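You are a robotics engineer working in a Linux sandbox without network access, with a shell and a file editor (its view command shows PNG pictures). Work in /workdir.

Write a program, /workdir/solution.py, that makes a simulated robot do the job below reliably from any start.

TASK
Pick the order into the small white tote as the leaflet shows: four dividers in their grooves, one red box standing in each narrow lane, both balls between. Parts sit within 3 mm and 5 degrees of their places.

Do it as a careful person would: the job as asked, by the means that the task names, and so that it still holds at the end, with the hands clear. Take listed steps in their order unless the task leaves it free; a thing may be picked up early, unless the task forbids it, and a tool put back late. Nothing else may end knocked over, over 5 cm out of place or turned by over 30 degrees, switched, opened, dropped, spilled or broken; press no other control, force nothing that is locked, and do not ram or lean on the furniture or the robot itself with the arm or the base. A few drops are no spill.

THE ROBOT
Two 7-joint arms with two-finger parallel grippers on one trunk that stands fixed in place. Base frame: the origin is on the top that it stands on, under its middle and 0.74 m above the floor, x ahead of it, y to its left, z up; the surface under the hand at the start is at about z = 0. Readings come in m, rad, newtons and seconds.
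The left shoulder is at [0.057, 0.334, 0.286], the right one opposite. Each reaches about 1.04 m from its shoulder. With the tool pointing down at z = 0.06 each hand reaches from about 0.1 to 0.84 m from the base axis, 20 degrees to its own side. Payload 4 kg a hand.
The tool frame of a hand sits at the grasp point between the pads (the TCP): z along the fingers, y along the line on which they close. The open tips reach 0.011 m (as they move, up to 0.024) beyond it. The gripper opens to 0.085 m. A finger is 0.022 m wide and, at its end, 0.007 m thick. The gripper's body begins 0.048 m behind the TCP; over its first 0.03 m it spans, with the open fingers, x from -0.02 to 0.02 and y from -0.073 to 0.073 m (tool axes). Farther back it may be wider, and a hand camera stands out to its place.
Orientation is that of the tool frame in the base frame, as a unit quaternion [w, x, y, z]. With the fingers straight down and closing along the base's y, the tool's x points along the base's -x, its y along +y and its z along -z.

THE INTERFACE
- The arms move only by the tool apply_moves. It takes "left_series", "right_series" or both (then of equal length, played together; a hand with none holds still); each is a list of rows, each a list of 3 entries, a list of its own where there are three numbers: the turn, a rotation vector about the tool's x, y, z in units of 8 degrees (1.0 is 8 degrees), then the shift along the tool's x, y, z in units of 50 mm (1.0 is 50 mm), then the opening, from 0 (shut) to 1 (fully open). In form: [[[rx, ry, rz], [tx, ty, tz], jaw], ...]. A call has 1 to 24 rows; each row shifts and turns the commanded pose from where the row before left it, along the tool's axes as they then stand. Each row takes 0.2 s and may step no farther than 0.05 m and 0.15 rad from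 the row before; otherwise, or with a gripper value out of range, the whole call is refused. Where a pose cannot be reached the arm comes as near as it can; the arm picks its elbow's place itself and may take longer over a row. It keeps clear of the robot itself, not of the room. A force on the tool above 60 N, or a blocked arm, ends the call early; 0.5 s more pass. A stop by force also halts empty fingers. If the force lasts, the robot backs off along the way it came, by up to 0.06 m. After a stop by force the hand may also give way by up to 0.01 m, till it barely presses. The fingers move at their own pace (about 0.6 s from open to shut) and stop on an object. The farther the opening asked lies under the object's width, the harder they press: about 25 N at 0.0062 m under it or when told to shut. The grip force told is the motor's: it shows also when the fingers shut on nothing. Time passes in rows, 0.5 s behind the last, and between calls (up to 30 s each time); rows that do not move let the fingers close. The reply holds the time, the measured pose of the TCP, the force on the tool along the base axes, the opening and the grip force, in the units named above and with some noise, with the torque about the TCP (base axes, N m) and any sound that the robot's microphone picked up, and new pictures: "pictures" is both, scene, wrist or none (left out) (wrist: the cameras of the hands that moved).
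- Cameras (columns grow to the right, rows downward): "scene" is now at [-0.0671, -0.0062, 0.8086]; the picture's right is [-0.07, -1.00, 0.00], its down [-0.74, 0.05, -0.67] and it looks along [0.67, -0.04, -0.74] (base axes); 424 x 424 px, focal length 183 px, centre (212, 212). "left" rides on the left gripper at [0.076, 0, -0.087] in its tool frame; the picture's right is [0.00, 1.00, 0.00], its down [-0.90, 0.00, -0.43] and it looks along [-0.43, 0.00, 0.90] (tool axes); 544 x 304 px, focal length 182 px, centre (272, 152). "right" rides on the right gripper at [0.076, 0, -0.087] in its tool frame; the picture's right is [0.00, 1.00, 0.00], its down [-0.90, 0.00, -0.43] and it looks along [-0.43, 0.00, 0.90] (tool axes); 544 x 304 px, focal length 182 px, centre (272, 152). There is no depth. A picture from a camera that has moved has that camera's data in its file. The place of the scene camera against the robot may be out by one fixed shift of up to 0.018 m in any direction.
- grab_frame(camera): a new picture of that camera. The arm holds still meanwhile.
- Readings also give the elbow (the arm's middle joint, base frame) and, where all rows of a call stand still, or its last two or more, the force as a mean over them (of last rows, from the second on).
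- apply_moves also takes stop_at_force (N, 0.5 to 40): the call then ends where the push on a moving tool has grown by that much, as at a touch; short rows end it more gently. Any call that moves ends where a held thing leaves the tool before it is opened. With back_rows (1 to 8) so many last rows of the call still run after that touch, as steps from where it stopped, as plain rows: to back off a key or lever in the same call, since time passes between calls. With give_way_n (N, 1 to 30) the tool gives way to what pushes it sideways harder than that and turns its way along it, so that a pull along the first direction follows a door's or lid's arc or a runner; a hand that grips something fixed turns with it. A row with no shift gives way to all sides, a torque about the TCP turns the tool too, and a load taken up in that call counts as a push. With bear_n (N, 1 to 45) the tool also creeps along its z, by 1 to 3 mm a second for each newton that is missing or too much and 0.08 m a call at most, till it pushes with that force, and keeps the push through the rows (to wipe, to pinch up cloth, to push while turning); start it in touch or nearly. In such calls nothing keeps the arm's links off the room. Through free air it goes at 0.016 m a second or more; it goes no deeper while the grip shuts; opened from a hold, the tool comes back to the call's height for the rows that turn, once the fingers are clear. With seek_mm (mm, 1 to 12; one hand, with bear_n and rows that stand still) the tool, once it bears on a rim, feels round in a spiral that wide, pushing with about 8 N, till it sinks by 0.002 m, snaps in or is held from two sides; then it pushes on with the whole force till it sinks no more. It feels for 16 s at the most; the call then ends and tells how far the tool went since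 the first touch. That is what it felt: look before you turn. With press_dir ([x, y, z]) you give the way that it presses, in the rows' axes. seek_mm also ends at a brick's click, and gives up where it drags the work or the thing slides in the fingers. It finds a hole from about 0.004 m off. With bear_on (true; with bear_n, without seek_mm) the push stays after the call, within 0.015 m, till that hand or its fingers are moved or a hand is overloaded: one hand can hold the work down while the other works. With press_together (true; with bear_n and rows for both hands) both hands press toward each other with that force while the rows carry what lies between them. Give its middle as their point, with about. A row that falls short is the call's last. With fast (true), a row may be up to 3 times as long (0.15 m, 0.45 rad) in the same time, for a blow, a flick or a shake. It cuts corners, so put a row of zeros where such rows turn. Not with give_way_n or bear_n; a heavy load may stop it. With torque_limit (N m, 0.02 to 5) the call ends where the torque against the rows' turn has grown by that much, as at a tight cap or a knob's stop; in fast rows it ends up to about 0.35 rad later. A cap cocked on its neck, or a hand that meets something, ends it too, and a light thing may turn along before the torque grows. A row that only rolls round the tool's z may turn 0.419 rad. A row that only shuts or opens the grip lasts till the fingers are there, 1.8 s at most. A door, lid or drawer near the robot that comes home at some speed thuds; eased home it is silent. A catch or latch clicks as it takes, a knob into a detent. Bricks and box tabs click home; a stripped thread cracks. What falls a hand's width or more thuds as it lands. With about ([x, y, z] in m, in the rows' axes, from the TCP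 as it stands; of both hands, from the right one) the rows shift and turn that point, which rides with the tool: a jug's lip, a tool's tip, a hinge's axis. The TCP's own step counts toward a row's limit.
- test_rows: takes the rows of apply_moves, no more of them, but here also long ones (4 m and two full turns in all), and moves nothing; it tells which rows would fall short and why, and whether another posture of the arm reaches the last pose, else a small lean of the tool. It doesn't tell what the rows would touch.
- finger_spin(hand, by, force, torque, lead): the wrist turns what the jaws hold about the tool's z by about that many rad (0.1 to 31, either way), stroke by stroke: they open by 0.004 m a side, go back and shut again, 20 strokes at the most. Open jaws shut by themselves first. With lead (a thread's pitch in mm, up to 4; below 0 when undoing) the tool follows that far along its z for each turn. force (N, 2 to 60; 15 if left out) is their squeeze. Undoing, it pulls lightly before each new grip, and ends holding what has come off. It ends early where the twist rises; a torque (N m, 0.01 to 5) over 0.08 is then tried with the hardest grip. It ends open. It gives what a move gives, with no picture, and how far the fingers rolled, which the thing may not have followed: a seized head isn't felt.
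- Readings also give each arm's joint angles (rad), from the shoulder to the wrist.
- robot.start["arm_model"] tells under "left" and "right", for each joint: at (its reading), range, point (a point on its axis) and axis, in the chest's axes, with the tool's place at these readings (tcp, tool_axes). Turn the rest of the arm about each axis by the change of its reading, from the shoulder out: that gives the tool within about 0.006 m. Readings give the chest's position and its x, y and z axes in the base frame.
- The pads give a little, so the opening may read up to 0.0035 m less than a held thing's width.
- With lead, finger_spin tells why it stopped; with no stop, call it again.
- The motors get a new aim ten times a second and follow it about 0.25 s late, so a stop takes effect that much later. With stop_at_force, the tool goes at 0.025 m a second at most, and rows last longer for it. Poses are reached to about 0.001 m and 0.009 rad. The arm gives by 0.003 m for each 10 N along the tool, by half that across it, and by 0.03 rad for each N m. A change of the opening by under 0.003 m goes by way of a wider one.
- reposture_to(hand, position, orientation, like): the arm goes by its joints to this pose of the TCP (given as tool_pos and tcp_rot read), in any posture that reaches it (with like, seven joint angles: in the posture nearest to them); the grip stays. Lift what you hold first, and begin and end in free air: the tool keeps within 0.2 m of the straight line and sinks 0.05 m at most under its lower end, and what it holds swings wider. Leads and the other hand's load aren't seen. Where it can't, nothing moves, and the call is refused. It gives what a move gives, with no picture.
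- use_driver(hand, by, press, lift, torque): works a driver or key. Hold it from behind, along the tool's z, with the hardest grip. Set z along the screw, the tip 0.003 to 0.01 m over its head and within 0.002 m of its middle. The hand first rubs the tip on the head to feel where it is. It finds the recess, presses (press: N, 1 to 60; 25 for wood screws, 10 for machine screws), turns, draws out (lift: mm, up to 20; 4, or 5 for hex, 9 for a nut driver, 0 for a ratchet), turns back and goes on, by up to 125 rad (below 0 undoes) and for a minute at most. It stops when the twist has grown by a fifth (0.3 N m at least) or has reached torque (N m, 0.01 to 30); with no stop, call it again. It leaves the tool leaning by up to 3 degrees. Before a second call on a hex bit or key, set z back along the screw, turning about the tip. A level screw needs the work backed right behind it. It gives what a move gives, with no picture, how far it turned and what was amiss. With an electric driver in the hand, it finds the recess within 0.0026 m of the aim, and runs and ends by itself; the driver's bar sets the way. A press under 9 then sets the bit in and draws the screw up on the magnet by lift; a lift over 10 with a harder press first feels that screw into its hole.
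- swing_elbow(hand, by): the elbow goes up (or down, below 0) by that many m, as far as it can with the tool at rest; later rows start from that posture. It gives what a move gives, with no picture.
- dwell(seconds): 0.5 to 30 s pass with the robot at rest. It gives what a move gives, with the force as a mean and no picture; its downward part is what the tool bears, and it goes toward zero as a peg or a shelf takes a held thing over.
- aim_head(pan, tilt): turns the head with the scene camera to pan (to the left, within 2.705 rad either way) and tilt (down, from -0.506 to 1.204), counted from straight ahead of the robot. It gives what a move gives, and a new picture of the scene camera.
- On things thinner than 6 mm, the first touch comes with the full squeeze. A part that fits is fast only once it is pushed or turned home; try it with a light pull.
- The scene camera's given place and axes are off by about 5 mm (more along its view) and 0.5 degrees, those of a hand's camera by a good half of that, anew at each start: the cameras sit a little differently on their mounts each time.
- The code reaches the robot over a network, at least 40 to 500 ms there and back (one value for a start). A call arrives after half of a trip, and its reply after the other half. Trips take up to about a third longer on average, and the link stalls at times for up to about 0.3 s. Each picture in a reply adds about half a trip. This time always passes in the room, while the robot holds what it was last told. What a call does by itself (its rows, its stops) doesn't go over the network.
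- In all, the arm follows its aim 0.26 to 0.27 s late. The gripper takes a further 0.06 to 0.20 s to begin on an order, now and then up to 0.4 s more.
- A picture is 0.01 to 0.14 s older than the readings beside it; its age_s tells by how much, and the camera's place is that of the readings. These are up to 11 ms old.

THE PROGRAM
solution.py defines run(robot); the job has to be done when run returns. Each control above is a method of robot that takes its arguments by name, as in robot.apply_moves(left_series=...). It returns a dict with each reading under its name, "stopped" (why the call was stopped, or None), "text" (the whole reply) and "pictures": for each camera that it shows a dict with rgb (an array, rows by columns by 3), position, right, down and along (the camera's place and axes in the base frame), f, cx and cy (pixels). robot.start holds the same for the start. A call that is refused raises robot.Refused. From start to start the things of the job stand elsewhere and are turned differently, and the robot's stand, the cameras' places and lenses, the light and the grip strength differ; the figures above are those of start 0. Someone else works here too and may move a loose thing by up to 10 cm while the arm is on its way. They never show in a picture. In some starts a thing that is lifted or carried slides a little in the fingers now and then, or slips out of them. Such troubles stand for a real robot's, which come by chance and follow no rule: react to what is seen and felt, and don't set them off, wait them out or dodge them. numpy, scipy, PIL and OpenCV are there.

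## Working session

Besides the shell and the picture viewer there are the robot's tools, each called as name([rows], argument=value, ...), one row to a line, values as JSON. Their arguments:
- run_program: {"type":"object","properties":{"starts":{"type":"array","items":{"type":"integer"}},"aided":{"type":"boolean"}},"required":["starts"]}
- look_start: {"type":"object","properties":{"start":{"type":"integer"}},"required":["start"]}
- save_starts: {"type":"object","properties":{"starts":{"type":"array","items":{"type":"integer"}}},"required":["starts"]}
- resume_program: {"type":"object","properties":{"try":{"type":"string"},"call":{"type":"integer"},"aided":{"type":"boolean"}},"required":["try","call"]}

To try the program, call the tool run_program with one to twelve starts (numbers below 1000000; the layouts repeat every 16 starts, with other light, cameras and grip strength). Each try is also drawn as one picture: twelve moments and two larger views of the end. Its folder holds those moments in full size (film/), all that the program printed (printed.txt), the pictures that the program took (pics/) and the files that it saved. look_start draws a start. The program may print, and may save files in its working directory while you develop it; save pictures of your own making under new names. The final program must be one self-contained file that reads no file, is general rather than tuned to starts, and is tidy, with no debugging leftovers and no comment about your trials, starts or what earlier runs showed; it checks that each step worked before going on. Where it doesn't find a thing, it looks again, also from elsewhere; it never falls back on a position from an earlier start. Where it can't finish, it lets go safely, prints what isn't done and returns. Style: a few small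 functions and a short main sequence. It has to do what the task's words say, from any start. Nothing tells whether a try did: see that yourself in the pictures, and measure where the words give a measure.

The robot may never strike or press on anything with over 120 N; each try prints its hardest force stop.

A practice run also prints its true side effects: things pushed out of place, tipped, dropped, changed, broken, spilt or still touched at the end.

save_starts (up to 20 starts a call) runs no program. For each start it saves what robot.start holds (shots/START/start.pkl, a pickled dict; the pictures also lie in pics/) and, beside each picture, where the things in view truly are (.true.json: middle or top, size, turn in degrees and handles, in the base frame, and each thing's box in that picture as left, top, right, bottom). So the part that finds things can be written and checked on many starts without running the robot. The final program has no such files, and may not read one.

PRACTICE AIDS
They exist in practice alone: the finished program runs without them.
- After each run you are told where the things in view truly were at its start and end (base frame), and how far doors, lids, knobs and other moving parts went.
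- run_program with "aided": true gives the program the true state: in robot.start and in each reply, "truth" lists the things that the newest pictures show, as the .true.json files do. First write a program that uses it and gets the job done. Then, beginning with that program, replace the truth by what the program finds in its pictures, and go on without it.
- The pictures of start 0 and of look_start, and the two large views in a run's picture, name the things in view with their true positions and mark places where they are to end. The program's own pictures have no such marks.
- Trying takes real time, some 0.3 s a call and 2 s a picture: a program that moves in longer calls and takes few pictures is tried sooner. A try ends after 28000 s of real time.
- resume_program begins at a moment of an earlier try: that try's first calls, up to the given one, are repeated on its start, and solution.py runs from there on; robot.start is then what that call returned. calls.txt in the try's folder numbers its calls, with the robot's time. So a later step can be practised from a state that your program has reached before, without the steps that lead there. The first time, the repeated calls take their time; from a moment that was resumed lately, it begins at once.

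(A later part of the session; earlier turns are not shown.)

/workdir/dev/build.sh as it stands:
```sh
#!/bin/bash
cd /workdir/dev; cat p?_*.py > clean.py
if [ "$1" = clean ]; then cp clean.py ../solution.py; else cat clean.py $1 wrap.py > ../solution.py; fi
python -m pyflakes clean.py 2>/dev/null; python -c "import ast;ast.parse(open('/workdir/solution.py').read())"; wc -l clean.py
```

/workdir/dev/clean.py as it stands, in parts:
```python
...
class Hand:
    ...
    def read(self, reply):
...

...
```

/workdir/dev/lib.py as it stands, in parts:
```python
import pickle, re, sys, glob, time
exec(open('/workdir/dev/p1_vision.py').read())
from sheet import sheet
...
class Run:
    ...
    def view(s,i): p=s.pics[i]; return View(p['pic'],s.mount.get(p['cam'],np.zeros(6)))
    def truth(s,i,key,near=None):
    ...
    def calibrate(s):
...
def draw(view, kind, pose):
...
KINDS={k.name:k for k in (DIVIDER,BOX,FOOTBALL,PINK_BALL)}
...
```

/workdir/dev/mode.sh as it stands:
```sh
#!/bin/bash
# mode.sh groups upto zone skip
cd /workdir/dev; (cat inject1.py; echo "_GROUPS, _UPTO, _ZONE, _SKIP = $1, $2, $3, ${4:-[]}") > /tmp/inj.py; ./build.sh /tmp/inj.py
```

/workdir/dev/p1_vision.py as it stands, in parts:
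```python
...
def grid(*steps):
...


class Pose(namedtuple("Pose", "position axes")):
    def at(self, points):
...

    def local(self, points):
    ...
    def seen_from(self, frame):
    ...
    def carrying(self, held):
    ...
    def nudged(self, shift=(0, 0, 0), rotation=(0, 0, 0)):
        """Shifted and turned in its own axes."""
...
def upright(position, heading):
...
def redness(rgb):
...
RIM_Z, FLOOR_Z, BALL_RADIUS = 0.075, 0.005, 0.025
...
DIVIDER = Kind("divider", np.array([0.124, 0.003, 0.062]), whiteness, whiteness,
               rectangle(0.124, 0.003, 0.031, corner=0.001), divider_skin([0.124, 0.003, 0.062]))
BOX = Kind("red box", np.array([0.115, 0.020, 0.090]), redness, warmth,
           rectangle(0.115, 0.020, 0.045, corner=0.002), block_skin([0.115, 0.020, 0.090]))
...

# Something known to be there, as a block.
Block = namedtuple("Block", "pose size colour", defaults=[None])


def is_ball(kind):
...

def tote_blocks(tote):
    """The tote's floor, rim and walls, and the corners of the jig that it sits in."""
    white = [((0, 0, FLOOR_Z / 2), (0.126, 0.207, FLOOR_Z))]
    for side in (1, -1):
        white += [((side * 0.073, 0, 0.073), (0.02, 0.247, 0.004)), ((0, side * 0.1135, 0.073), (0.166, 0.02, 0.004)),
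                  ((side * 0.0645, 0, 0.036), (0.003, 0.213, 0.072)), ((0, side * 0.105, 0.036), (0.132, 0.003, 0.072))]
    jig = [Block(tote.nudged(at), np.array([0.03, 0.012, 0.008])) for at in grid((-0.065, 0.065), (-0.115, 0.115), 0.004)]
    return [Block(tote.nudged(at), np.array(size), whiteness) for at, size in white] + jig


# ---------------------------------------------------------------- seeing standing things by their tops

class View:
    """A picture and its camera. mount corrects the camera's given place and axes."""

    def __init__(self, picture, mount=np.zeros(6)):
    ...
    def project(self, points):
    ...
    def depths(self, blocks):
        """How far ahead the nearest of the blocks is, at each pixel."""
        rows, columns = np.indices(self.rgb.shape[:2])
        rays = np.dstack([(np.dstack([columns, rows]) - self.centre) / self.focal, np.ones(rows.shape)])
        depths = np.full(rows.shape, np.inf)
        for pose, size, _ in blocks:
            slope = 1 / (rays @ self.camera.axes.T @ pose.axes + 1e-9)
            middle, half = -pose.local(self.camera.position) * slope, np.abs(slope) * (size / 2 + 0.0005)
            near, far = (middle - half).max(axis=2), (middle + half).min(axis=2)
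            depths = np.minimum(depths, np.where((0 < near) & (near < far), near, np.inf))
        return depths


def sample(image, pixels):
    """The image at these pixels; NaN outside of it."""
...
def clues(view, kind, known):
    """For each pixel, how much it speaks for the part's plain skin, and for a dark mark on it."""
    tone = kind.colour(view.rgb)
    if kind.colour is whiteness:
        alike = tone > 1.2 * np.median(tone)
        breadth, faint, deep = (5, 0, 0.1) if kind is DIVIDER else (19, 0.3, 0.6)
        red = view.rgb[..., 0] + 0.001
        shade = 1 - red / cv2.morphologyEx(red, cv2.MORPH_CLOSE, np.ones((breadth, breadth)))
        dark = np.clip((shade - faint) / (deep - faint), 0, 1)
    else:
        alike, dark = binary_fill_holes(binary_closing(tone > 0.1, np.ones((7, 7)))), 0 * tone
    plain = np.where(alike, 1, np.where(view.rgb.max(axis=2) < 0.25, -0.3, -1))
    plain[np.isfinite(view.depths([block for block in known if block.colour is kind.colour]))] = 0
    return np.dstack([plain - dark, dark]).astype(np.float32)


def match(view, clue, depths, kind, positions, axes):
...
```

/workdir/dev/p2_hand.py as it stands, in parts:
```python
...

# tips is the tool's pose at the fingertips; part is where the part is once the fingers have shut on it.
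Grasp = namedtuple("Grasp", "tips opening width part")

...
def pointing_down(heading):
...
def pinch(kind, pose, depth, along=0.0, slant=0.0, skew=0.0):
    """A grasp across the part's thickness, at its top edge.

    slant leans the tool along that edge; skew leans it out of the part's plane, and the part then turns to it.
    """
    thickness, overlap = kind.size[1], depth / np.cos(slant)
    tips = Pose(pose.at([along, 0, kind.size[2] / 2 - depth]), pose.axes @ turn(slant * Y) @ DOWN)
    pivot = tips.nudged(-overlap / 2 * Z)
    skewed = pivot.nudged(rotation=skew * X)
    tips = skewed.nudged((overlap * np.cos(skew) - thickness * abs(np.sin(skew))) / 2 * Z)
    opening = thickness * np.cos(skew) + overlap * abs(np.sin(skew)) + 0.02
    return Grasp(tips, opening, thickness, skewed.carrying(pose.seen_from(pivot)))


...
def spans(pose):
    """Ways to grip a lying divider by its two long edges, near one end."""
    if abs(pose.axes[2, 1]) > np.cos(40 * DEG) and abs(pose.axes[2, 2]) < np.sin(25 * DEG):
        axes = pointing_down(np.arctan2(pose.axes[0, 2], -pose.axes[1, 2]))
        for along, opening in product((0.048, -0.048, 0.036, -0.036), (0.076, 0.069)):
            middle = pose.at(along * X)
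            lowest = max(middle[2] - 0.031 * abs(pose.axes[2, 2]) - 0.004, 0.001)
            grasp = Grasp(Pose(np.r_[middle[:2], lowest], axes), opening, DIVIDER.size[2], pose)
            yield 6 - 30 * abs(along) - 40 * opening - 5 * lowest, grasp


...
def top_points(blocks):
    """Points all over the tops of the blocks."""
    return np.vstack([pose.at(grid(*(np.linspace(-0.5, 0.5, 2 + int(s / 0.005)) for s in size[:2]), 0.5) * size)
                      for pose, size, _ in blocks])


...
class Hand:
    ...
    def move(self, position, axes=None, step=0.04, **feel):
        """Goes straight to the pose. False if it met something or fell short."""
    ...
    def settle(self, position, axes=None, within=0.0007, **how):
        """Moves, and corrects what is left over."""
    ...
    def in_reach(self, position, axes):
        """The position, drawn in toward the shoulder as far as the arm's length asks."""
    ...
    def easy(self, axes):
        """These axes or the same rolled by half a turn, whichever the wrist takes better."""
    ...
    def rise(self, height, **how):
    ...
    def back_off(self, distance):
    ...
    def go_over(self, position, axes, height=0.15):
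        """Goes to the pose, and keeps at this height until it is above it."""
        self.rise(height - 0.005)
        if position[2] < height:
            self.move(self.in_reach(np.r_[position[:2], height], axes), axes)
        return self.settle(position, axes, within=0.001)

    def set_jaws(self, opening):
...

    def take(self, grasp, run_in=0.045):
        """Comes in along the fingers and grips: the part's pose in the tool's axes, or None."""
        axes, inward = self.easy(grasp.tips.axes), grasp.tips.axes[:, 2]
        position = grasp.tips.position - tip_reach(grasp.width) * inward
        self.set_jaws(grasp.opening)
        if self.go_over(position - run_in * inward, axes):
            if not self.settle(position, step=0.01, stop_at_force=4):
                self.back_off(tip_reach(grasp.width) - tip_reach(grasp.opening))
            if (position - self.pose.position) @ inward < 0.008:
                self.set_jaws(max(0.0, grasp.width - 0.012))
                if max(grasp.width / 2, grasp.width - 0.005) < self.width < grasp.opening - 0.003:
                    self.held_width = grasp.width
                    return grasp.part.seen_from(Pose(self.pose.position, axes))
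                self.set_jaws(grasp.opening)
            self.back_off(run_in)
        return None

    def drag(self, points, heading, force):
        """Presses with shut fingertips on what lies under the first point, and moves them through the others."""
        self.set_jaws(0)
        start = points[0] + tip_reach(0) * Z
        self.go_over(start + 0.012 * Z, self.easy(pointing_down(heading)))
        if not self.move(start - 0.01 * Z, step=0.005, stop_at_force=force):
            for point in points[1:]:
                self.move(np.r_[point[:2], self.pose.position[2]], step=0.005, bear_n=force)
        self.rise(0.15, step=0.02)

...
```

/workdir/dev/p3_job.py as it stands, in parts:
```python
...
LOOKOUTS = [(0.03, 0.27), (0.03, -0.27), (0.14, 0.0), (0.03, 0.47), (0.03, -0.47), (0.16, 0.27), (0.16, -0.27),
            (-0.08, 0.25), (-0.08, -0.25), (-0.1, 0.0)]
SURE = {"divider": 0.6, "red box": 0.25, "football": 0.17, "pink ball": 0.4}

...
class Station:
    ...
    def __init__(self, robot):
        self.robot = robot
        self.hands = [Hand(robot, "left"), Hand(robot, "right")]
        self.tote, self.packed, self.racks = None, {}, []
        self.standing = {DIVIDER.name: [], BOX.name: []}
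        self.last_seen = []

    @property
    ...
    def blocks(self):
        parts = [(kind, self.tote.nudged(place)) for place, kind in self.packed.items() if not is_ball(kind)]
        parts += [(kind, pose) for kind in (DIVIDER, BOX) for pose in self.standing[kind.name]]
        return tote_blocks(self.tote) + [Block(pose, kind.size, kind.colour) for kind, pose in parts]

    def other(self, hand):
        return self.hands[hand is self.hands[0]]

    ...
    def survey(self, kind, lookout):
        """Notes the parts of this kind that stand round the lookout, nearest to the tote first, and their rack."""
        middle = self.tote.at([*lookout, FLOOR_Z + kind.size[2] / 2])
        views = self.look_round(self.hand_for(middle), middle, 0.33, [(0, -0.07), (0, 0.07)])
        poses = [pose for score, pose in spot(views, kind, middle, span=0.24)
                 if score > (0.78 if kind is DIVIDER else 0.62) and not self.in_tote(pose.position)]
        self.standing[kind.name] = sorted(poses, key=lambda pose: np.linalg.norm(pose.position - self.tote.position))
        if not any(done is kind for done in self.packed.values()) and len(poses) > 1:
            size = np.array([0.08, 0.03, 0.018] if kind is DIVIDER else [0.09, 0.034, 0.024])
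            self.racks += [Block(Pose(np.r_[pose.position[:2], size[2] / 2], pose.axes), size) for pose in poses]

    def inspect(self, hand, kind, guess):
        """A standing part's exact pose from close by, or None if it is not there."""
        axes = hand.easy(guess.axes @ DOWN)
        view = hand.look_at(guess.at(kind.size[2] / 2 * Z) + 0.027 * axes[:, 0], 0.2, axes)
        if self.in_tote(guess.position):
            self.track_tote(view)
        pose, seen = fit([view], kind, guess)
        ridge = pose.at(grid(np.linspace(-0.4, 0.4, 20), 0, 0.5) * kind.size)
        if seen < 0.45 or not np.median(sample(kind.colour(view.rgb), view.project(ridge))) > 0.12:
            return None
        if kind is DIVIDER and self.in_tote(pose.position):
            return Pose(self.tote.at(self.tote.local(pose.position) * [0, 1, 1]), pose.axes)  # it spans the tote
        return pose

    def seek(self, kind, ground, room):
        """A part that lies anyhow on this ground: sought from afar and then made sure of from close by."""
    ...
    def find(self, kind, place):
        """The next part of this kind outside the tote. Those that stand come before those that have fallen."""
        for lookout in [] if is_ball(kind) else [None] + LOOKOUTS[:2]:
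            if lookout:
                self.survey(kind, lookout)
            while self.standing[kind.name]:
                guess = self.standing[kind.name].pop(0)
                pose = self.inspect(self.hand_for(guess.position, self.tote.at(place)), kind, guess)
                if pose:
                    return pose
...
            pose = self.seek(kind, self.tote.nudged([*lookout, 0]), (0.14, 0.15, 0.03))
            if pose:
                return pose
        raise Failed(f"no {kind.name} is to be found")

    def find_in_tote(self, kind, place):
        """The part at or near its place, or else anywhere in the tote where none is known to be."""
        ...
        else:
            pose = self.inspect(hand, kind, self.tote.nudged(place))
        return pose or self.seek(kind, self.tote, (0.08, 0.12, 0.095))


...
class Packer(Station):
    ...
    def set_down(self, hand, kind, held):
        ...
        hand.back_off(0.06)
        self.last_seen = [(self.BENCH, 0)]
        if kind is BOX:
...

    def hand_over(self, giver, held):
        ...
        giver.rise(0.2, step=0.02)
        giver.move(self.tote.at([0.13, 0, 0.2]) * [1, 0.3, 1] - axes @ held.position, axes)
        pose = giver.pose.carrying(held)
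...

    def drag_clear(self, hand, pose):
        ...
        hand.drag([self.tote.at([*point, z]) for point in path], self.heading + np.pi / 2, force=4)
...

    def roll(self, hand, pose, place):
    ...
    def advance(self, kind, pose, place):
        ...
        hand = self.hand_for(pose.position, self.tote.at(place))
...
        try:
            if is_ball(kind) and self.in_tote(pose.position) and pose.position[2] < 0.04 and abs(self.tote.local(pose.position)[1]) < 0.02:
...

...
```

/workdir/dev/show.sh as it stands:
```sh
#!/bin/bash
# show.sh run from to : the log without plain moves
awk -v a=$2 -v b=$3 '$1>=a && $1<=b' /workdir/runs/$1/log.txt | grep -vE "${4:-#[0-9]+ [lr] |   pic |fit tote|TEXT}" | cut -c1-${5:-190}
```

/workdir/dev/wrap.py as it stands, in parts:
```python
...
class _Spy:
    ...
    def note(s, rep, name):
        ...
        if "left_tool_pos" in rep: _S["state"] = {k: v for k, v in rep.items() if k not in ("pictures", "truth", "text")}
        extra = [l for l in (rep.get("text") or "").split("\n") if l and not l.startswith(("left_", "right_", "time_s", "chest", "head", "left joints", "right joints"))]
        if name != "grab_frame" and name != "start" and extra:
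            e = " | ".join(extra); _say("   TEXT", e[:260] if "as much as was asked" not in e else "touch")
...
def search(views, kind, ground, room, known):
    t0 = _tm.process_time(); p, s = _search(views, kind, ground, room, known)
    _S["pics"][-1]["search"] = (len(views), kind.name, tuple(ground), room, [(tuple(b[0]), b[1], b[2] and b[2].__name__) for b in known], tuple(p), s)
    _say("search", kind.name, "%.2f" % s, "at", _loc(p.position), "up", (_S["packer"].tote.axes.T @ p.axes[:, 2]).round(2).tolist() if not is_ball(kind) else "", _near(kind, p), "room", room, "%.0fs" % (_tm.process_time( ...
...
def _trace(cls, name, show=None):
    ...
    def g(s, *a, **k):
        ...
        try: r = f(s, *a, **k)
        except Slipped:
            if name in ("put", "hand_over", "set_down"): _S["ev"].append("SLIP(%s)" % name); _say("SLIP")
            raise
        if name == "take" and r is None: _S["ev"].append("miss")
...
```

```bash
cd /workdir/runs
for d in 008_* 011_* 012_* 013_* 015_* 016_* 017_*; do f=$d/log.txt; [ -f $f ] || f=$d/printed.txt; grep -n -A1 "left the tool" $f | grep -v "^--" | paste - - | sed -E "s/^[0-9]+: *//; s/ +TEXT.*stopped in (row [0-9]+).*measured one/ \1/; s/[0-9]+- *[0-9.]+//" | cut -c1-110 | sed "s/^/$d /"; done; grep -l "left the tool" */calls.txt | wc -l; head -5 016_start6/calls.txt | cut -c1-200
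```

```text
008_start1 STOPPED stopped in row 8 (right hand): the held thing left the tool; the commanded pose is now the measured on
008_start6 STOPPED stopped in row 5 (left hand): the held thing left the tool; the commanded pose is now the measured one
012_start11 116.2 row 5	    l [439.3 298.7 150.2] err [ 0.3 -0.4  0.3] w 0.0 j7 -0.13 F [-0.6  0.3 -0.5] 
013_start26 246.2 row 5	    l [ 475.3 -107.4  189.7] err [-1.   0.6  3.2] w 7.9 j7 -0.62 F [-1.1  0.9  0.5] 
013_start31 180.8 row 5	    l [440.1 241.3 149.6] err [-2.   0.2  0.5] w 0.0 j7 -0.19 F [-0.5  0.3 -0.2] 
016_start1 118.1 row 1	    #61 l [-35.2 251.3 200. ] err [  0.1   0.  -49.2] w 0.0 j7 0.06 F [-0.2 -0.5 -0.2]  
016_start1 555.2 row 6	    #287 r [  -1.5 -369.   211.5] err [ 0.1 -0.9 -4.4] w 7.7 j7 0.09 F [-0.2 -0.3 -0.2]  
016_start2 474.5 row 6	    #271 r [  -1.8 -373.   212.5] err [-0.1  0.6 -7.4] w 7.8 j7 -0.01 F [ 0.  -0.7  0.2]  
016_start37 344.9 row 6	    #207 r [  -2.4 -263.5  212.2] err [-0.9  0.5 -8.1] w 7.5 j7 -0.31 F [0.8 0.7 0.1]  
016_start6 70.1 row 5	    #38 l [-34.6 208.4 150.1] err [ 3.2  3.  -1.6] w 0.0 j7 0.80 F [ 0.   0.8 -0.7]  
016_start6 184.4 row 5	    #110 l [-36.  251.1 151.6] err [-2.2 -2.  -0.5] w 0.0 j7 0.87 F [-0.3 -0.5 -0.2]  
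017_start16 419.0 row 1	    #303 r [  10.9 -381.2  104.9] err [-3.3 -0.2 -4.1] w 28.7 j7 0.14 F [-0.4  0.3  2.5]  
017_start16 1599.4 row 1	    #1000 r [   9.4 -381.5  104.9] err [-3.2  0.8 -6.3] w 30.1 j7 -0.04 F [-0.5 -0.1 -0.1]  
017_start19 555.8 row 1	    #356 r [  12.3 -383.1  104.9] err [-2.   0.5 -4.2] w 30.5 j7 0.07 F [-0.4 -0.4  0.3]  
017_start19 712.1 row 1	    #450 r [   9.4 -383.3  104.9] err [-2.1 -0.1 -4.5] w 30.3 j7 0.11 F [0.3 0.2 0.5]  
017_start19 784.7 row 1	    #500 r [  12.  -383.1  104.9] err [-2.8  0.6 -5.6] w 30.8 j7 0.06 F [ 0.3 -0.1  0.2]  
017_start20 474.1 row 1	    #321 r [ -16.  -252.   104.9] err [-1.2  0.8 -2.9] w 29.3 j7 -0.19 F [-0.8  1.2  4.7]  
017_start20 526.5 row 1	    #356 r [ -12.  -379.5  104.9] err [-0.2  0.1  0.2] w 28.9 j7 0.17 F [-0.3  0.3  5. ]  
017_start21 483.0 row 1	    #277 r [  14.5 -379.3  104.9] err [-3.   0.2 -2.1] w 28.7 j7 0.02 F [-0.4  0.9  4. ]  
017_start21 527.4 row 1	    #303 r [  15.4 -379.6  104.9] err [-2.   0.1 -4.2] w 29.1 j7 -0.02 F [-0.6 -1.   4.2]  
017_start24 979.3 row 24	    #594 l [ 81.7  13.5 210.6] err [ 7.8 10.4 -0.3] w 50.2 j7 2.45 F [-0.5 -0.7 -0.1]  
017_start24 1200.9 row 20	    #726 r [166.   -9.8 209.9] err [-6.5 -0.3 -2.7] w 50.4 j7 2.72 F [ 0.9  0.5 -0.2]  
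017_start24 1387.1 row 2	    #851 r [  0.  -38.3 104.9] err [-6.9  6.2 60.5] w 9.3 j7 -0.02 F [-0.9 -0.5 -3.7]  
0
1 6.8 s apply_moves
2 7.9 s apply_moves
3 9.0 s apply_moves
4 10.1 s apply_moves
5 15.7 s apply_moves
```

```bash
cd /workdir/dev; ./show.sh 017_start22 170 270; echo; ./show.sh 017_start21 300 720 "#[0-9]+ [lr] |   pic |fit tote|spot"
```

```text
 185.3 > take #131
 201.4 fit divider [421.4 254.9  36. ] -45.49 seen 0.26 moved [-6.1  0.3  0. ] err [-32.6 -24.1  -0. ] yaw -0.5 tilt 0
 212.0 search divider 0.63 at [-20.   -0.1  83. ] up [-0.92, -0.02, 0.38] err [33.9 63.2 47. ] yaw -0.2 tilt 0 room (0.08, 0.12, 0.095) 5s
 225.2 search divider 0.72 at [-21.   -0.9  91. ] up [-0.99, 0.0, 0.14] err [32.7 63.3 55. ] yaw -0.8 tilt 0 room (0.035, 0.035, 0.095) 5s
 225.2 > sits #164 divider
 225.2 > fetch_fallen #164 left divider
 225.2 > choose #164 left
 225.2    grasp (array([-20.2,  46.9,  86.8]), [0.0, 0.0, -1.0], 0.076, np.float64(0.062), 'part at', array([47.3,  8.3, -1.2]))
 234.2 > take #166
 251.1 fit divider [424.7 258.3  36. ] -48.33 seen 0.28 moved [-3.2  4.4  0. ] err [-29.3 -20.7  -0. ] yaw -3.3 tilt 0
 260.6 search divider 0.62 at [-20.3  -0.7  82.5] up [-0.94, -0.01, 0.33] err [33.2 62.8 46.5] yaw -1.0 tilt 0 room (0.08, 0.12, 0.095) 8s

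 340.3 search divider 0.51 at [-31.2 189.2  12.1] up [-0.1, 0.97, -0.2] err [-3.5 31.1  8.1] yaw 1.4 tilt 95 room (0.14, 0.15, 0.03) 7s
 360.5 search divider 1.47 at [-28.4 157.3   5.7] up [0.12, -0.99, -0.09] err [-1.  -0.8  1.7] yaw 1.2 tilt 95 room (0.035, 0.035, 0.03) 7s
 360.5 > fetch_fallen #212 left divider
 360.5 > choose #212 left
 360.5    grasp None
 360.5 > drag_clear #212 left
 378.3    TEXT touch
 427.2 fit divider [ 478.8 -332.4   36. ] 0.21 seen 0.63 moved [ 2.8 -3.7  0. ] err [   4.8 -311.4    0. ] yaw 0.2 tilt 0
 427.2 > take #242
 438.8    TEXT touch
 474.6 fit divider [ 485.  -329.8   36. ] 1.27 seen 0.49 moved [ 0.  -2.6  0. ] err [  11.  -308.8    0. ] yaw 1.3 tilt 0
 474.6 > take #272
 483.0    TEXT stopped in row 1 (right hand): the held thing left the tool; the commanded pose is now the measured one
 519.7 fit divider [ 485.9 -330.1   36. ] 0.80 seen 0.78 moved [ 2.4 -3.   0. ] err [  11.9 -309.1    0. ] yaw 0.8 tilt 0
 519.7 > take #298
 527.4    TEXT stopped in row 1 (right hand): the held thing left the tool; the commanded pose is now the measured one
 573.8 search divider 0.16 at [  51.1 -501.5   81.7] up [-0.66, 0.74, 0.12] err [  46.6 -431.3   45.7] yaw 30.1 tilt 0 room (0.14, 0.15, 0.03) 8s
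 600.0 search divider 0.89 at [133.1 154.    5.5] up [0.0, -1.0, -0.03] err [-1.6 -0.6  3.5] yaw -0.4 tilt 90 room (0.14, 0.15, 0.03) 8s
 622.2 search divider 1.57 at [133.8 154.1   2.5] up [-0.01, -1.0, -0.0] err [-0.9 -0.5  0.5] yaw -0.9 tilt 90 room (0.035, 0.035, 0.03) 7s
 622.2 > fetch_fallen #353 left divider
 622.2 > choose #353 left
 622.2    grasp (array([181.8, 153.8,   1. ]), [0.0, 0.0, -1.0], 0.076, np.float64(0.062), 'part at', array([48., -2.,  0.]))
 635.0 > take #355
 653.7 > hand_over #366 left
 665.9 fit divider [604.8  17.  199.6] -0.09 seen 0.62 moved [0.1 0.5 0.4] err [-0.2  1.   1.6] yaw -0.1 tilt 40
 665.9 > take #372
 686.4 > put #383 right divider
 697.2    TEXT touch
 712.4 fit divider [471.2  14.3  36. ] -0.80 seen 0.88 moved [-2.  -0.3  0. ] err [-1.8 -0.7 -0. ] yaw -0.8 tilt 0
 712.4 > sits #396 divider
 719.7 EV DROP171 SLIP(put) D D D fallen drag miss tool miss tool miss fallen over D elbow 0.49
```

```bash
cd /workdir/dev
for r in 017_start18 017_start21 017_start24; do echo == $r; grep -B4 -A5 "> hand_over" ../runs/$r/log.txt | grep -v "^--" | cut -c1-125; done; grep grasp ../runs/017_start24/log.txt | tail -4 | cut -c1-160;  grep -h "search divider" ../runs/017_start24/log.txt | tail -12 | cut -c1-140
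```

```text
== 017_start18
 396.2    #251 l [ 16.2 248.8  84.3] err [-0.3  0.5  0.2] w 76.1 j7 0.03 F [ 0.2 -0.9 -0.3]  
 398.8    #252 l [ 16.2 248.8  39.3] err [-0.4 -0.2  0.5] w 76.1 j7 0.04 F [ 0.1  0.  -0.2] 4 
 400.1    #253 l [ 15.8 248.6  39.8] err [ 0.4 -0.2  1. ] w 62.4 j7 0.04 F [ 1.4 -0.2  2. ]  
 401.3    #254 l [ 16.3 248.3  70.8] err [ 0.7  0.2 -1.9] w 62.4 j7 0.03 F [-0.2 -0.8  0. ]  
 401.3 > hand_over #254 left
 403.4    #255 l [ 17.  248.5 200. ] err [ 0.4  0.6 -1.5] w 62.4 j7 -0.01 F [-0.2  0.2  0. ]  
 405.7    #256 l [178.  -22.5 210.4] err [-1.5 -0.6 -0.1] w 62.4 j7 0.35 F [ 0.6 -1.5  0.1]  
 407.5    #257 r [  22.1 -496.7  352.3] err [-0.2 -1.1  0.2] w 85.2 j7 0.34 F [0.2 0.1 0.1]  
 410.2    #258 r [ 109.7 -127.1  310.6] err [2.2 0.3 0.4] w 85.2 j7 0.15 F [ 0.3 -0.2  0. ]  
 411.4    pic 47 right
== 017_start21
 649.7    #363 l [181.8 153.8  18.6] err [ 0.2 -1.2 -0.6] w 76.5 j7 -0.28 F [ 0.5 -0.4  0.3] 4 
 650.9    #364 l [181.8 153.8  18.6] err [0.  0.6 0.4] w 76.5 j7 -0.28 F [ 0.  -0.1  0.5] 4 
 652.4    #365 l [181.8 154.4  19. ] err [ 0.  -0.1  0. ] w 61.9 j7 -0.28 F [-0.2  0.   0.6]  
 653.7    #366 l [181.6 154.1  49. ] err [ 0.8 -1.5 -0.3] w 61.9 j7 -0.28 F [ 0.2  0.  -0.1]  
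 653.7 > hand_over #366 left
 656.3    #367 l [182.4 152.6 200. ] err [ 0.3 -1.4 -0.3] w 61.9 j7 -0.26 F [-1.  -0.1  0. ]  
 658.6    #368 l [178.2 -20.5 210.2] err [ 0.6  2.1 -0.6] w 61.9 j7 0.07 F [-0.1  0.   0.9]  
 660.6    #369 r [ -25.4 -504.2  352.6] err [ 0.  -0.2  0.1] w 85.1 j7 0.35 F [-0.8 -0.2  0.4]  
 664.5    #370 r [ 112.6 -125.5  308.7] err [ 3.   2.  -0.9] w 85.1 j7 0.09 F [0.7 0.  0.6]  
 665.9    pic 67 right
== 017_start24
 966.4    #589 l [174.9 154.9  63.6] err [ 0.1 -0.3 -0.4] w 76.2 j7 -0.28 F [-0.5 -0.9  0. ]  
 968.9    #590 l [174.9 154.9  18.6] err [ 0.3  0.1 -0.1] w 76.2 j7 -0.28 F [-1.1 -0.2  0.8] 4 
 970.2    #591 l [175.2 155.   18.5] err [0.  0.1 0.7] w 62.2 j7 -0.28 F [-0.7 -0.4  1.2]  
 971.3    #592 l [175.1 154.9  49.2] err [-0.4  0.3  0.4] w 62.2 j7 -0.28 F [ 0.5  0.  -0.2]  
 971.3 > hand_over #592 left
 973.5    #593 l [174.7 155.2 200. ] err [-0.8  0.2 -1.6] w 62.2 j7 -0.28 F [ 0.  -1.5 -0.1]  
 979.3    TEXT stopped in row 24 (left hand): the held thing left the tool; the commanded pose is now the measured one
 979.3    #594 l [ 81.7  13.5 210.6] err [ 7.8 10.4 -0.3] w 50.2 j7 2.45 F [-0.5 -0.7 -0.1]  
 979.3 SLIP
 980.8    #595 l [ 89.5  24.  310. ] err [ 0.5 -0.2 -0.1] w 50.2 j7 2.38 F [-0.2  0.2  0. ]  
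1193.0    TEXT stops so far: 2, the hardest at 72 N
1193.0    #723 r [130.9 -13.3  19.1] err [0.  0.1 0.3] w 61.8 j7 0.21 F [ 0.1 -0.7  0.8]  
1194.1    TEXT stops so far: 2, the hardest at 72 N
1194.1    #724 r [130.9 -12.9  49.4] err [ 0.4 -0.2 -0.8] w 61.8 j7 0.19 F [ 1.   0.  -1.2]  
1194.1 > hand_over #724 right
1196.3    TEXT stops so far: 2, the hardest at 72 N
1196.3    #725 r [131.3 -13.1 200. ] err [0.3 0.9 1. ] w 61.8 j7 0.11 F [-0.9  0.5  0. ]  
1200.9    TEXT heard: thud | stops so far: 2, the hardest at 72 N | stopped in row 20 (right hand): the held thing left the t
1200.9    #726 r [166.   -9.8 209.9] err [-6.5 -0.3 -2.7] w 50.4 j7 2.72 F [ 0.9  0.5 -0.2]  
1200.9 SLIP
1320.3    TEXT stops so far: 2, the hardest at 72 N
1320.3    #799 l [201.   44.3  18.9] err [0.1 0.1 0.3] w 62.2 j7 0.36 F [0.4 0.8 0.3]  
1321.4    TEXT stops so far: 2, the hardest at 72 N
1321.4    #800 l [201.   44.2  49.2] err [ 0.2 -0.8  0.3] w 62.2 j7 0.37 F [0.3 0.7 0.2]  
1321.4 > hand_over #800 left
1323.7    TEXT stops so far: 2, the hardest at 72 N
1323.7    #801 l [199.9  44.  200. ] err [-1.1  0.8 -2.2] w 62.2 j7 0.46 F [ 0.4 -0.3 -1.5]  
1327.9    TEXT stops so far: 2, the hardest at 72 N
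1327.9    #802 l [ 81.6  13.8 209.6] err [ 0.3 -0.1  1.8] w 62.2 j7 2.33 F [ 0.   0.4 -1.4]  
1328.8    TEXT stops so far: 2, the hardest at 72 N
 855.2    grasp None
 946.3    grasp (array([174.9, 154.9,   1. ]), [0.0, 0.0, -1.0], 0.076, np.float64(0.062), 'part at', array([-48. ,  -2.2,   0. ]))
1167.2    grasp (array([130.9, -13.4,   1. ]), [0.0, 0.0, -1.0], 0.076, np.float64(0.062), 'part at', array([-36. ,  -2.7,   0.1]))
1304.9    grasp (array([201.2,  44.8,   1. ]), [0.0, 0.0, -1.0], 0.076, np.float64(0.062), 'part at', array([48.,  3.,  0.]))
1076.5 search divider 0.33 at [-136.2 -115.3   79.6] up [-0.78, 0.1, 0.61] err [-136.8  -44.5   43.6] yaw -36.9 tilt 0 room (0.14, 0.15, 0.0
1094.1 search divider 0.55 at [-171.1 -109.3   65.8] up [-0.71, 0.54, 0.45] err [-171.6  -38.2   29.8] yaw -26.4 tilt 0 room (0.035, 0.035, 
1116.7 search divider -0.00 at [142.  237.   65.6] up [-0.55, 0.66, 0.51] err [142.8 165.   29.6] yaw 14.7 tilt 0 room (0.14, 0.15, 0.03) 6s
1136.3 search divider 0.19 at [ -31.  -126.4   99. ] up [0.8, -0.41, 0.44] err [-31.6 -56.3  63. ] yaw -23.9 tilt 0 room (0.14, 0.15, 0.03) 
1151.7 search divider 1.71 at [164.7  -0.8   4.1] up [0.34, -0.94, -0.06] err [-0.1 -1.1  2.1] yaw -8.7 tilt 90 room (0.14, 0.15, 0.03) 6s
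1167.2 search divider 1.63 at [164.8  -1.2   3.8] up [0.34, -0.94, -0.04] err [-0.  -1.4  1.8] yaw -8.6 tilt 90 room (0.035, 0.035, 0.03) 8s
1218.1 search divider 0.44 at [-55.  -26.1 120.5] up [0.03, -0.99, 0.1] err [-55.2  43.8  84.5] yaw -3.4 tilt 0 room (0.08, 0.12, 0.095) 8s
1234.9 search divider 0.35 at [-33.  -51.  121.5] up [0.99, -0.08, 0.07] err [-33.5  18.8  85.5] yaw -3.0 tilt 0 room (0.035, 0.035, 0.095) 
1277.9 search divider 1.64 at [176.5  85.7   3.6] up [0.85, 0.52, 0.02] err [-0.1 -0.8  1.6] yaw 4.1 tilt 90 room (0.14, 0.15, 0.03) 7s
1293.4 search divider 1.67 at [176.5  86.    3.9] up [0.86, 0.51, -0.01] err [-0.1 -0.5  1.9] yaw 3.5 tilt 90 room (0.035, 0.035, 0.03) 7s
1400.5 search divider 0.69 at [-14.8 -27.9  90.5] up [-0.94, -0.06, 0.33] err [-14.2  40.9  54.5] yaw 7.1 tilt 0 room (0.08, 0.12, 0.095) 7s
1415.6 search divider 0.46 at [-14.8 -31.4 100.7] up [-0.94, -0.07, 0.33] err [-14.1  37.3  64.7] yaw 11.2 tilt 0 room (0.035, 0.035, 0.095)
```

```bash
cd /workdir/dev; cat > t_s.py <<'E'
exec(open('/workdir/dev/lib.py').read())
def searches(name):
    r=Run(name); list(r.calibrate())
    for i,p in enumerate(r.pics):
        if 'search' in p:
            n,k,ground,room,known,pose,s=p['search']
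            yield r,i,p['t'],[r.view(j) for j in range(i-n+1,i+1)],KINDS[k],Pose(*ground),room,[Block(Pose(*b[0]),b[1],b[2] and globals().get(b[2])) for b in known],Pose(*pose),s
if __name__=='__main__':
    rows=[]
    for a in sys.argv[1:]:
        name,t=a.split('@')
        r,i,_,views,kind,ground,room,known,pose,s=min(searches(name),key=lambda c:abs(c[2]-float(t)))
        rows.append(np.hstack([draw(v,kind,pose) for v in views]+[np.zeros((260,300,3),np.uint8)]*(3-len(views))))
    cv2.imwrite('/tmp/s.png',np.vstack(rows)[...,::-1])
E
python t_s.py 017_start16@86 017_start22@225 017_start23@230 017_start19@130
```

```text
(no output)
```

View /tmp/s.png

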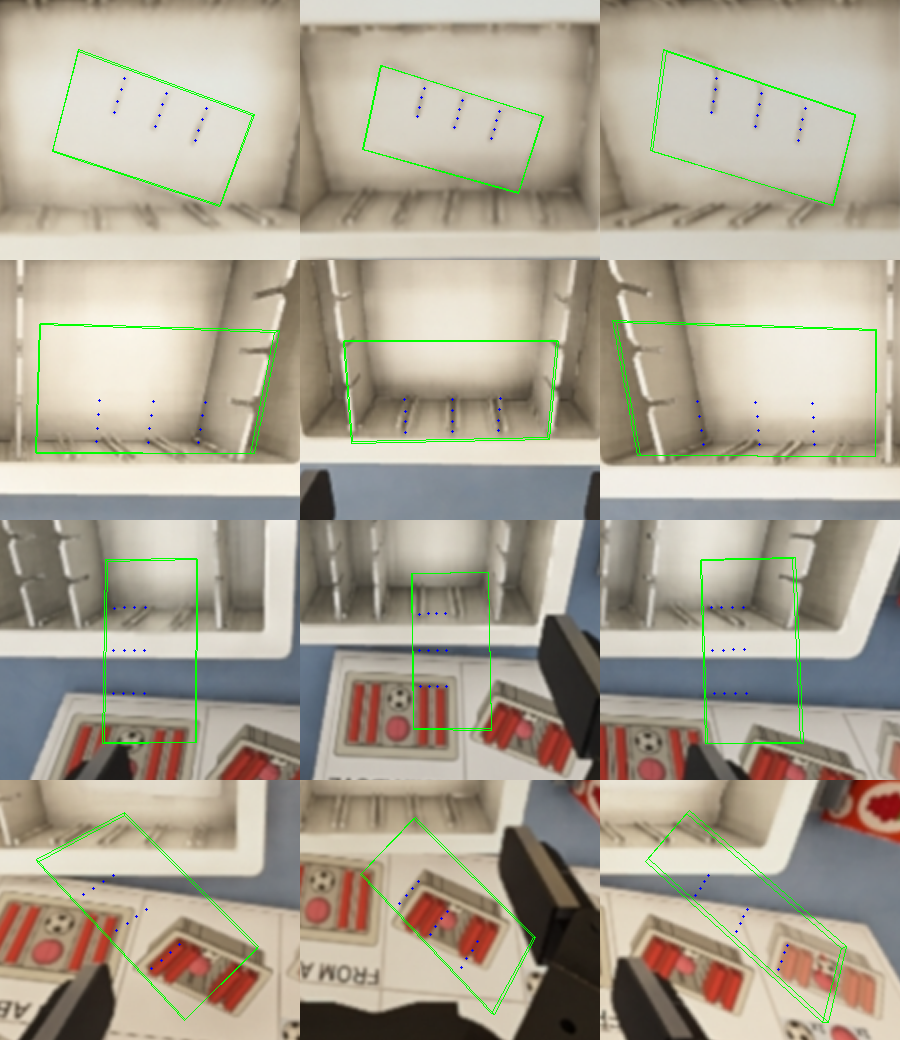

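```bash
cd /workdir/dev; cat > /tmp/v2.py <<'E'
exec(open('/workdir/dev/lib.py').read())
ims=[]
for name,t,pos in (("017_start16",244.3,(476.3,-319.3,36)),("017_start16",310.7,(480.7,-382.9,36)),("017_start21",427.2,(478.8,-332.4,36))):
    r=Run(name); list(r.calibrate()); i=min(range(len(r.pics)),key=lambda i:abs(r.pics[i]['t']-t))
    ims.append(draw(r.view(i),DIVIDER,upright(np.array(pos)/1000,0)))
cv2.imwrite('/tmp/s.png',np.hstack(ims)[...,::-1])
E
python /tmp/v2.py
```

```text
Traceback (most recent call last):
  File "/tmp/v2.py", line 1, in <module>
    exec(open('/workdir/dev/lib.py').read())
    ~~~~^^^^^^^^^^^^^^^^^^^^^^^^^^^^^^^^^^^^
  File "<string>", line 3, in <module>
ModuleNotFoundError: No module named 'sheet'
```

View /tmp/s.png

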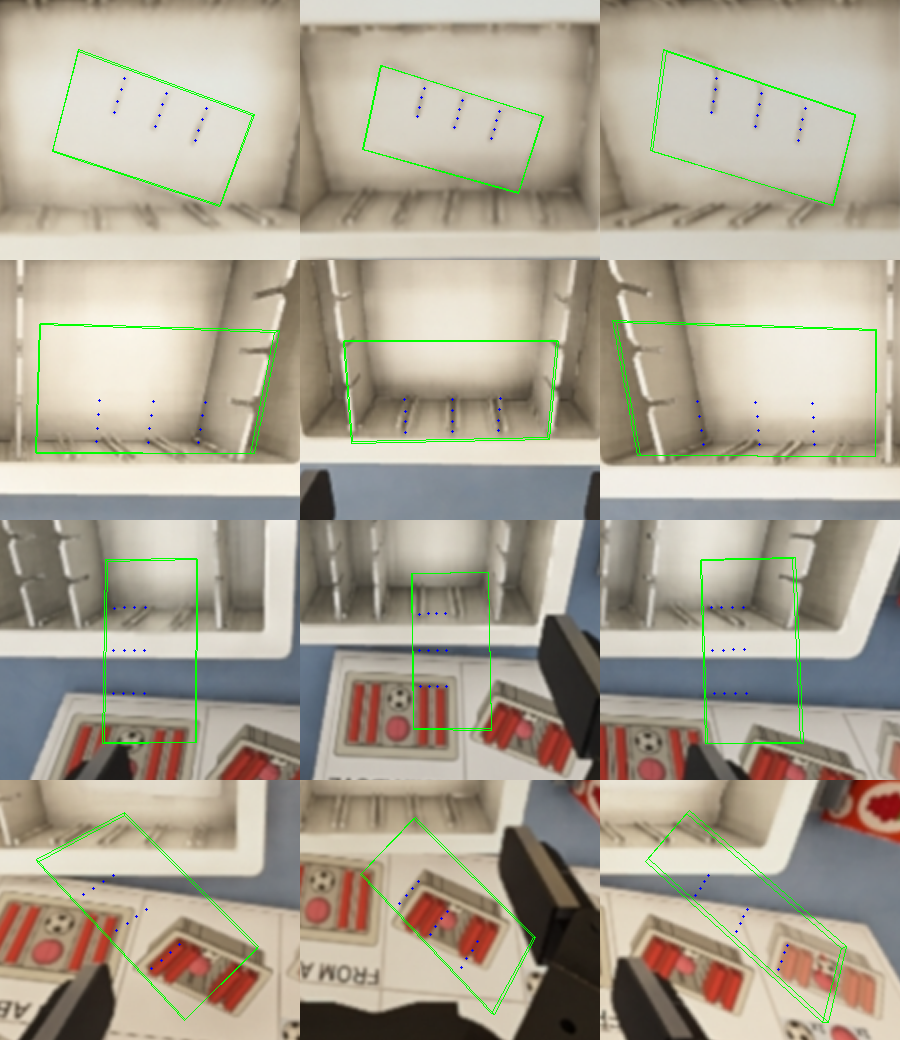

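```bash
cd /workdir/dev; PYTHONPATH=. python /tmp/v2.py && echo ok
```

```text
Traceback (most recent call last):
  File "/tmp/v2.py", line 1, in <module>
    exec(open('/workdir/dev/lib.py').read())
    ~~~~^^^^^^^^^^^^^^^^^^^^^^^^^^^^^^^^^^^^
  File "<string>", line 2, in <module>
  File "<string>", line 9, in <module>
ModuleNotFoundError: No module named 'cv2'
```

```bash
cd /workdir/dev; cp /tmp/v2.py tmp.py; python tmp.py && echo ok
```

```text
ok
```

View /tmp/s.png

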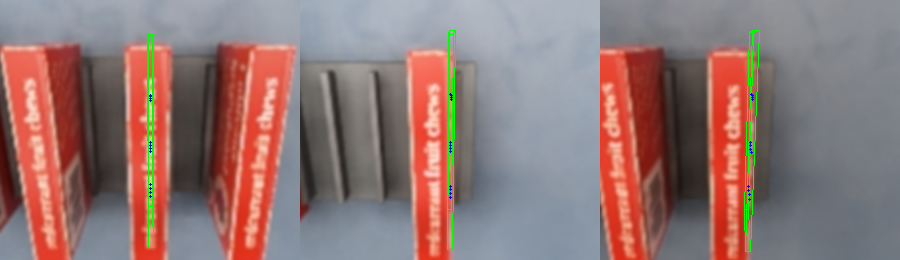

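```bash
cd /workdir/dev; python - <<'E'
s=open('p1_vision.py').read()
s=s.replace('''# Something known to be there, as a block.
Block = namedtuple("Block", "pose size colour", defaults=[None])
''','''# Something known to be there, as a block. A lined one shows dark lines, as a divider's slots do.
Block = namedtuple("Block", "pose size colour lined", defaults=[None, False])
''')
old=s[s.index('def tote_blocks('):s.index('# ---------------------------------------------------------------- seeing standing')]
new='''def tote_blocks(tote):
    """The tote's floor, rim, walls and grooves, and the corners of the jig that it sits in."""
    def blocks(size, middles, *looks):
        return [Block(tote.nudged(middle), np.array(size), *looks) for middle in middles]

    return (blocks((0.126, 0.207, FLOOR_Z), grid(0, 0, FLOOR_Z / 2), whiteness)
            + blocks((0.02, 0.247, 0.004), grid((-0.073, 0.073), 0, 0.073), whiteness)
            + blocks((0.166, 0.02, 0.004), grid(0, (-0.1135, 0.1135), 0.073), whiteness)
            + blocks((0.003, 0.213, 0.072), grid((-0.0645, 0.0645), 0, 0.036), whiteness)
            + blocks((0.132, 0.003, 0.072), grid(0, (-0.105, 0.105), 0.036), whiteness)
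            + blocks((0.005, 0.013, 0.064), grid((-0.061, 0.061), np.arange(-2, 3) * 0.035, 0.032), whiteness, True)
            + blocks((0.03, 0.012, 0.008), grid((-0.065, 0.065), (-0.115, 0.115), 0.004)))


'''
s=s.replace(old,new)
s=s.replace("for pose, size, _ in blocks:","for pose, size, *_ in blocks:")
s=s.replace('''    plain[np.isfinite(view.depths([block for block in known if block.colour is kind.colour]))] = 0
''','''    plain[np.isfinite(view.depths([block for block in known if block.colour is kind.colour]))] = 0
    if kind is DIVIDER:
        dark[np.isfinite(view.depths([block for block in known if block.lined]))] = 0
''')
open('p1_vision.py','w').write(s)

s=open('p2_hand.py').read()
s=s.replace("for pose, size, _ in blocks])","for pose, size, *_ in blocks])")
s=s.replace('''# tips is the tool's pose at the fingertips; part is where the part is once the fingers have shut on it.
Grasp = namedtuple("Grasp", "tips opening width part")''','''# tips is the tool's pose at the fingertips; part is where the part is once the fingers have shut on it;
# slack is how far short the fingers may stop.
Grasp = namedtuple("Grasp", "tips opening width part slack", defaults=[0.008])''')
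s=s.replace("return Grasp(tips, opening, thickness, skewed.carrying(pose.seen_from(pivot)))","return Grasp(tips, opening, thickness, skewed.carrying(pose.seen_from(pivot)), depth - 0.008)")
s=s.replace("- 0.004, 0.001)","- 0.004, 0)")
s=s.replace('''        self.rise(height - 0.005)
        if position[2] < height:
            self.move(self.in_reach(np.r_[position[:2], height], axes), axes)
        return self.settle(position, axes, within=0.001)
''','''        self.rise(height - 0.005)
        self.move(self.in_reach(np.r_[position[:2], max(height, position[2])], axes), axes)
        return self.settle(position, axes, within=0.001, step=0.01, stop_at_force=5)
''').replace('"""Goes to the pose, and keeps at this height until it is above it."""','"""Keeps at this height until it is above the pose, and comes down to it by feel."""')
s=s.replace("def take(self, grasp, run_in=0.045):","def take(self, grasp):")
s=s.replace('''        self.set_jaws(grasp.opening)
        if self.go_over(''','''        run_in = max(0.045, (position[2] - 0.11) / inward[2])
        self.set_jaws(grasp.opening)
        if self.go_over(''')
s=s.replace("@ inward < 0.008:","@ inward < grasp.slack:")
s=s.replace("< self.width < grasp.opening - 0.003:","< self.width < min(grasp.opening - 0.002, grasp.width + 0.006):")
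s=s.replace('''            self.back_off(run_in)
        return None''','''            self.back_off(run_in)
        self.rise(0.15)
        return None''')
s=s.replace('''        self.go_over(start + 0.012 * Z, self.easy(pointing_down(heading)))
        if not self.move(start - 0.01 * Z, step=0.005, stop_at_force=force):
''','''        arrived = self.go_over(start + 0.012 * Z, self.easy(pointing_down(heading)))
        if arrived and not self.move(start - 0.01 * Z, step=0.005, stop_at_force=force):
''')
open('p2_hand.py','w').write(s)

s=open('p3_job.py').read()
s=s.replace("[Block(pose, kind.size, kind.colour) for kind, pose in parts]","[Block(pose, kind.size, kind.colour, kind is DIVIDER) for kind, pose in parts]")
s=s.replace('''        ridge = pose.at(grid(np.linspace(-0.4, 0.4, 20), 0, 0.5) * kind.size)
        if seen < 0.45 or not np.median(sample(kind.colour(view.rgb), view.project(ridge))) > 0.12:
''','''        strip = pose.at(grid(np.linspace(-0.05, 0.05, 20), np.linspace(-0.009, 0.009, 7), kind.size[2] / 2))
        red = np.mean(sample(redness(view.rgb), view.project(strip)) > 0.1)
        if seen < 0.45 or (red < 0.35 if kind is BOX else red > 0.15):
''')
s=s.replace("        self.last_seen = []\n","        self.stores, self.last_seen = {}, {}\n")
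s=s.replace('''        if not any(done is kind for done in self.packed.values()) and len(poses) > 1:
            size''','''        if len(poses) > 2 and kind.name not in self.stores:
            self.stores[kind.name] = [lookout]
            size''')
s=s.replace("[None] + LOOKOUTS[:2]:","[None] + self.stores.get(kind.name, LOOKOUTS[:2]):")
s=s.replace("for lookout in self.last_seen + LOOKOUTS:","for lookout in self.last_seen.get(kind.name, []) + LOOKOUTS:")
s=s.replace("self.last_seen = [(self.BENCH, 0)]","self.note(kind, middle)")
s=s.replace("        self.last_seen = [path[-1]]\n","        self.note(DIVIDER, self.tote.at([*path[-1], 0]))\n")
s=s.replace('''        self.last_seen = [tuple(self.tote.local(pose.position)[:2])] if not is_ball(kind) else []
''','''        self.note(kind, pose.position)
''')
s=s.replace('''        except Slipped:
            for hand in self.hands:''','''        except Slipped:
            self.note(kind, hand.pose.position)
            for hand in self.hands:''')
s=s.replace('''    def other(self, hand):''','''    def note(self, kind, point):
        self.last_seen[kind.name] = [self.tote.local(point)[:2]]

    def other(self, hand):''')
s=s.replace("self.seek(kind, self.tote, (0.08, 0.12, 0.095))","self.seek(kind, self.tote, (0.045, 0.1, 0.095))")
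s=s.replace("self.tote.at([0.13, 0, 0.2])","self.tote.at([0.15, 0, 0.2])")
open('p3_job.py','w').write(s)
s=open('wrap.py').read()
s=s.replace("b[2] and b[2].__name__) for b","b[2] and b[2].__name__, b[3]) for b").replace('''extra = [l for l in (rep.get("text") or "").split("\\n") if l and not l.startswith((''','''extra = [l for l in (rep.get("text") or "").split("\\n") if l and not l.startswith(("stops so far", ''')
open('wrap.py','w').write(s)
s=open('t_s.py').read()
s=s.replace("globals().get(b[2]))","globals().get(b[2]),*b[3:])")
open('t_s.py','w').write(s)
E
cat > tmp.py <<'E'
exec(open('/workdir/dev/t_s.py').read().split("if __name__")[0])
for name in ("017_start16","017_start19","017_start20","017_start22","017_start23","017_start24","017_start18"):
    n=0; S=list(searches(name))
    for k,(r,i,t,views,kind,ground,room,known,pose,s) in enumerate(S):
        if room[0]==0.08 and n<1:
            n+=1; tote=ground
            known=tote_blocks(tote)+[b._replace(lined=b.size[1]<0.004) for b in known[13:]]
            p,sc=search(views,kind,ground,(0.045,0.1,0.095),known)
            tr=[np.round(tote.local(t['centre'])*1000).tolist() for t in r.truth(i,'divider') if abs(tote.local(t['centre'])[1])<0.2]
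            print(name,t,'%.2f -> %.2f'%(s,sc),tote.local(p.position)*1000,tr)
            if k+1<len(S) and S[k+1][6][0]==0.035:
                _,_,_,views,_,g2,room2,_,_,s2=S[k+1]; p,sc=search(views,kind,g2,room2,known); print('     close %.2f -> %.2f'%(s2,sc),tote.local(p.position)*1000)
E
python tmp.py
```

```text
017_start16 72.8 0.47 -> 0.48 [ 16.5 -12.7  13.5] [[-12.0, -3.0, 7.0]]
     close 0.53 -> 0.56 [ 14.3 -12.7  13.9]
017_start19 156.4 0.73 -> 0.52 [ -0.2 -26.4  12.9] [[0.0, 71.0, 36.0], [-2.0, -26.0, 7.0]]
     close 0.46 -> 0.52 [-110.9  -26.7  119.3]
017_start20 143.6 0.52 -> 0.61 [ 4.8  6.3 10.5] [[-1.0, 71.0, 36.0], [4.0, 6.0, 7.0]]
     close 0.58 -> 0.77 [ 6.   6.  11.3]
017_start22 134.2 0.58 -> 0.07 [  4.2  38.5 116.4] [[1.0, 71.0, 36.0], [0.0, -69.0, 36.0], [21.0, 146.0, 10.0]]
     close 0.72 -> 0.13 [ -6.8  32.9 130.1]
017_start23 157.7 0.59 -> 0.30 [-44.4 -29.9 160.2] [[-0.0, 69.0, 36.0], [-0.0, -70.0, 36.0], [-0.0, 35.0, 36.0]]
     close 0.64 -> 0.17 [-53.8 -14.3 134.4]
017_start24 181.9 0.58 -> 0.13 [-16.8  98.8 126. ] [[-0.0, 70.0, 36.0], [-1.0, -70.0, 36.0], [-40.0, 155.0, 4.0]]
     close 0.71 -> 0.13 [-50.3 -17.9 141.9]
017_start18 187.6 0.58 -> 0.27 [-25.8  26.9 146.8] [[1.0, 70.0, 36.0], [1.0, -70.0, 36.0]]
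     close 0.58 -> 0.63 [-53.8 -33.3 152.8]
```

```bash
cd /workdir/dev; python - <<'E'
s=open('p3_job.py').read()
s=s.replace('''        return tote_blocks(self.tote) + [Block(pose, kind.size, kind.colour, kind is DIVIDER) for kind, pose in parts]
''','''        parts = [Block(pose, kind.size, kind.colour, kind is DIVIDER) for kind, pose in parts]
        under_leaflet = Block(self.tote.nudged(-0.26 * X), np.array([0.3, 0.5, 0]), whiteness, True)
        return tote_blocks(self.tote) + parts + [under_leaflet]
''').replace('SURE = {"divider": 0.6,','SURE = {"divider": 0.42,')
open('p3_job.py','w').write(s)
E
./mode.sh "[(0,4)]" 4 "(0.125,1)"
```

```text
958 clean.py
```

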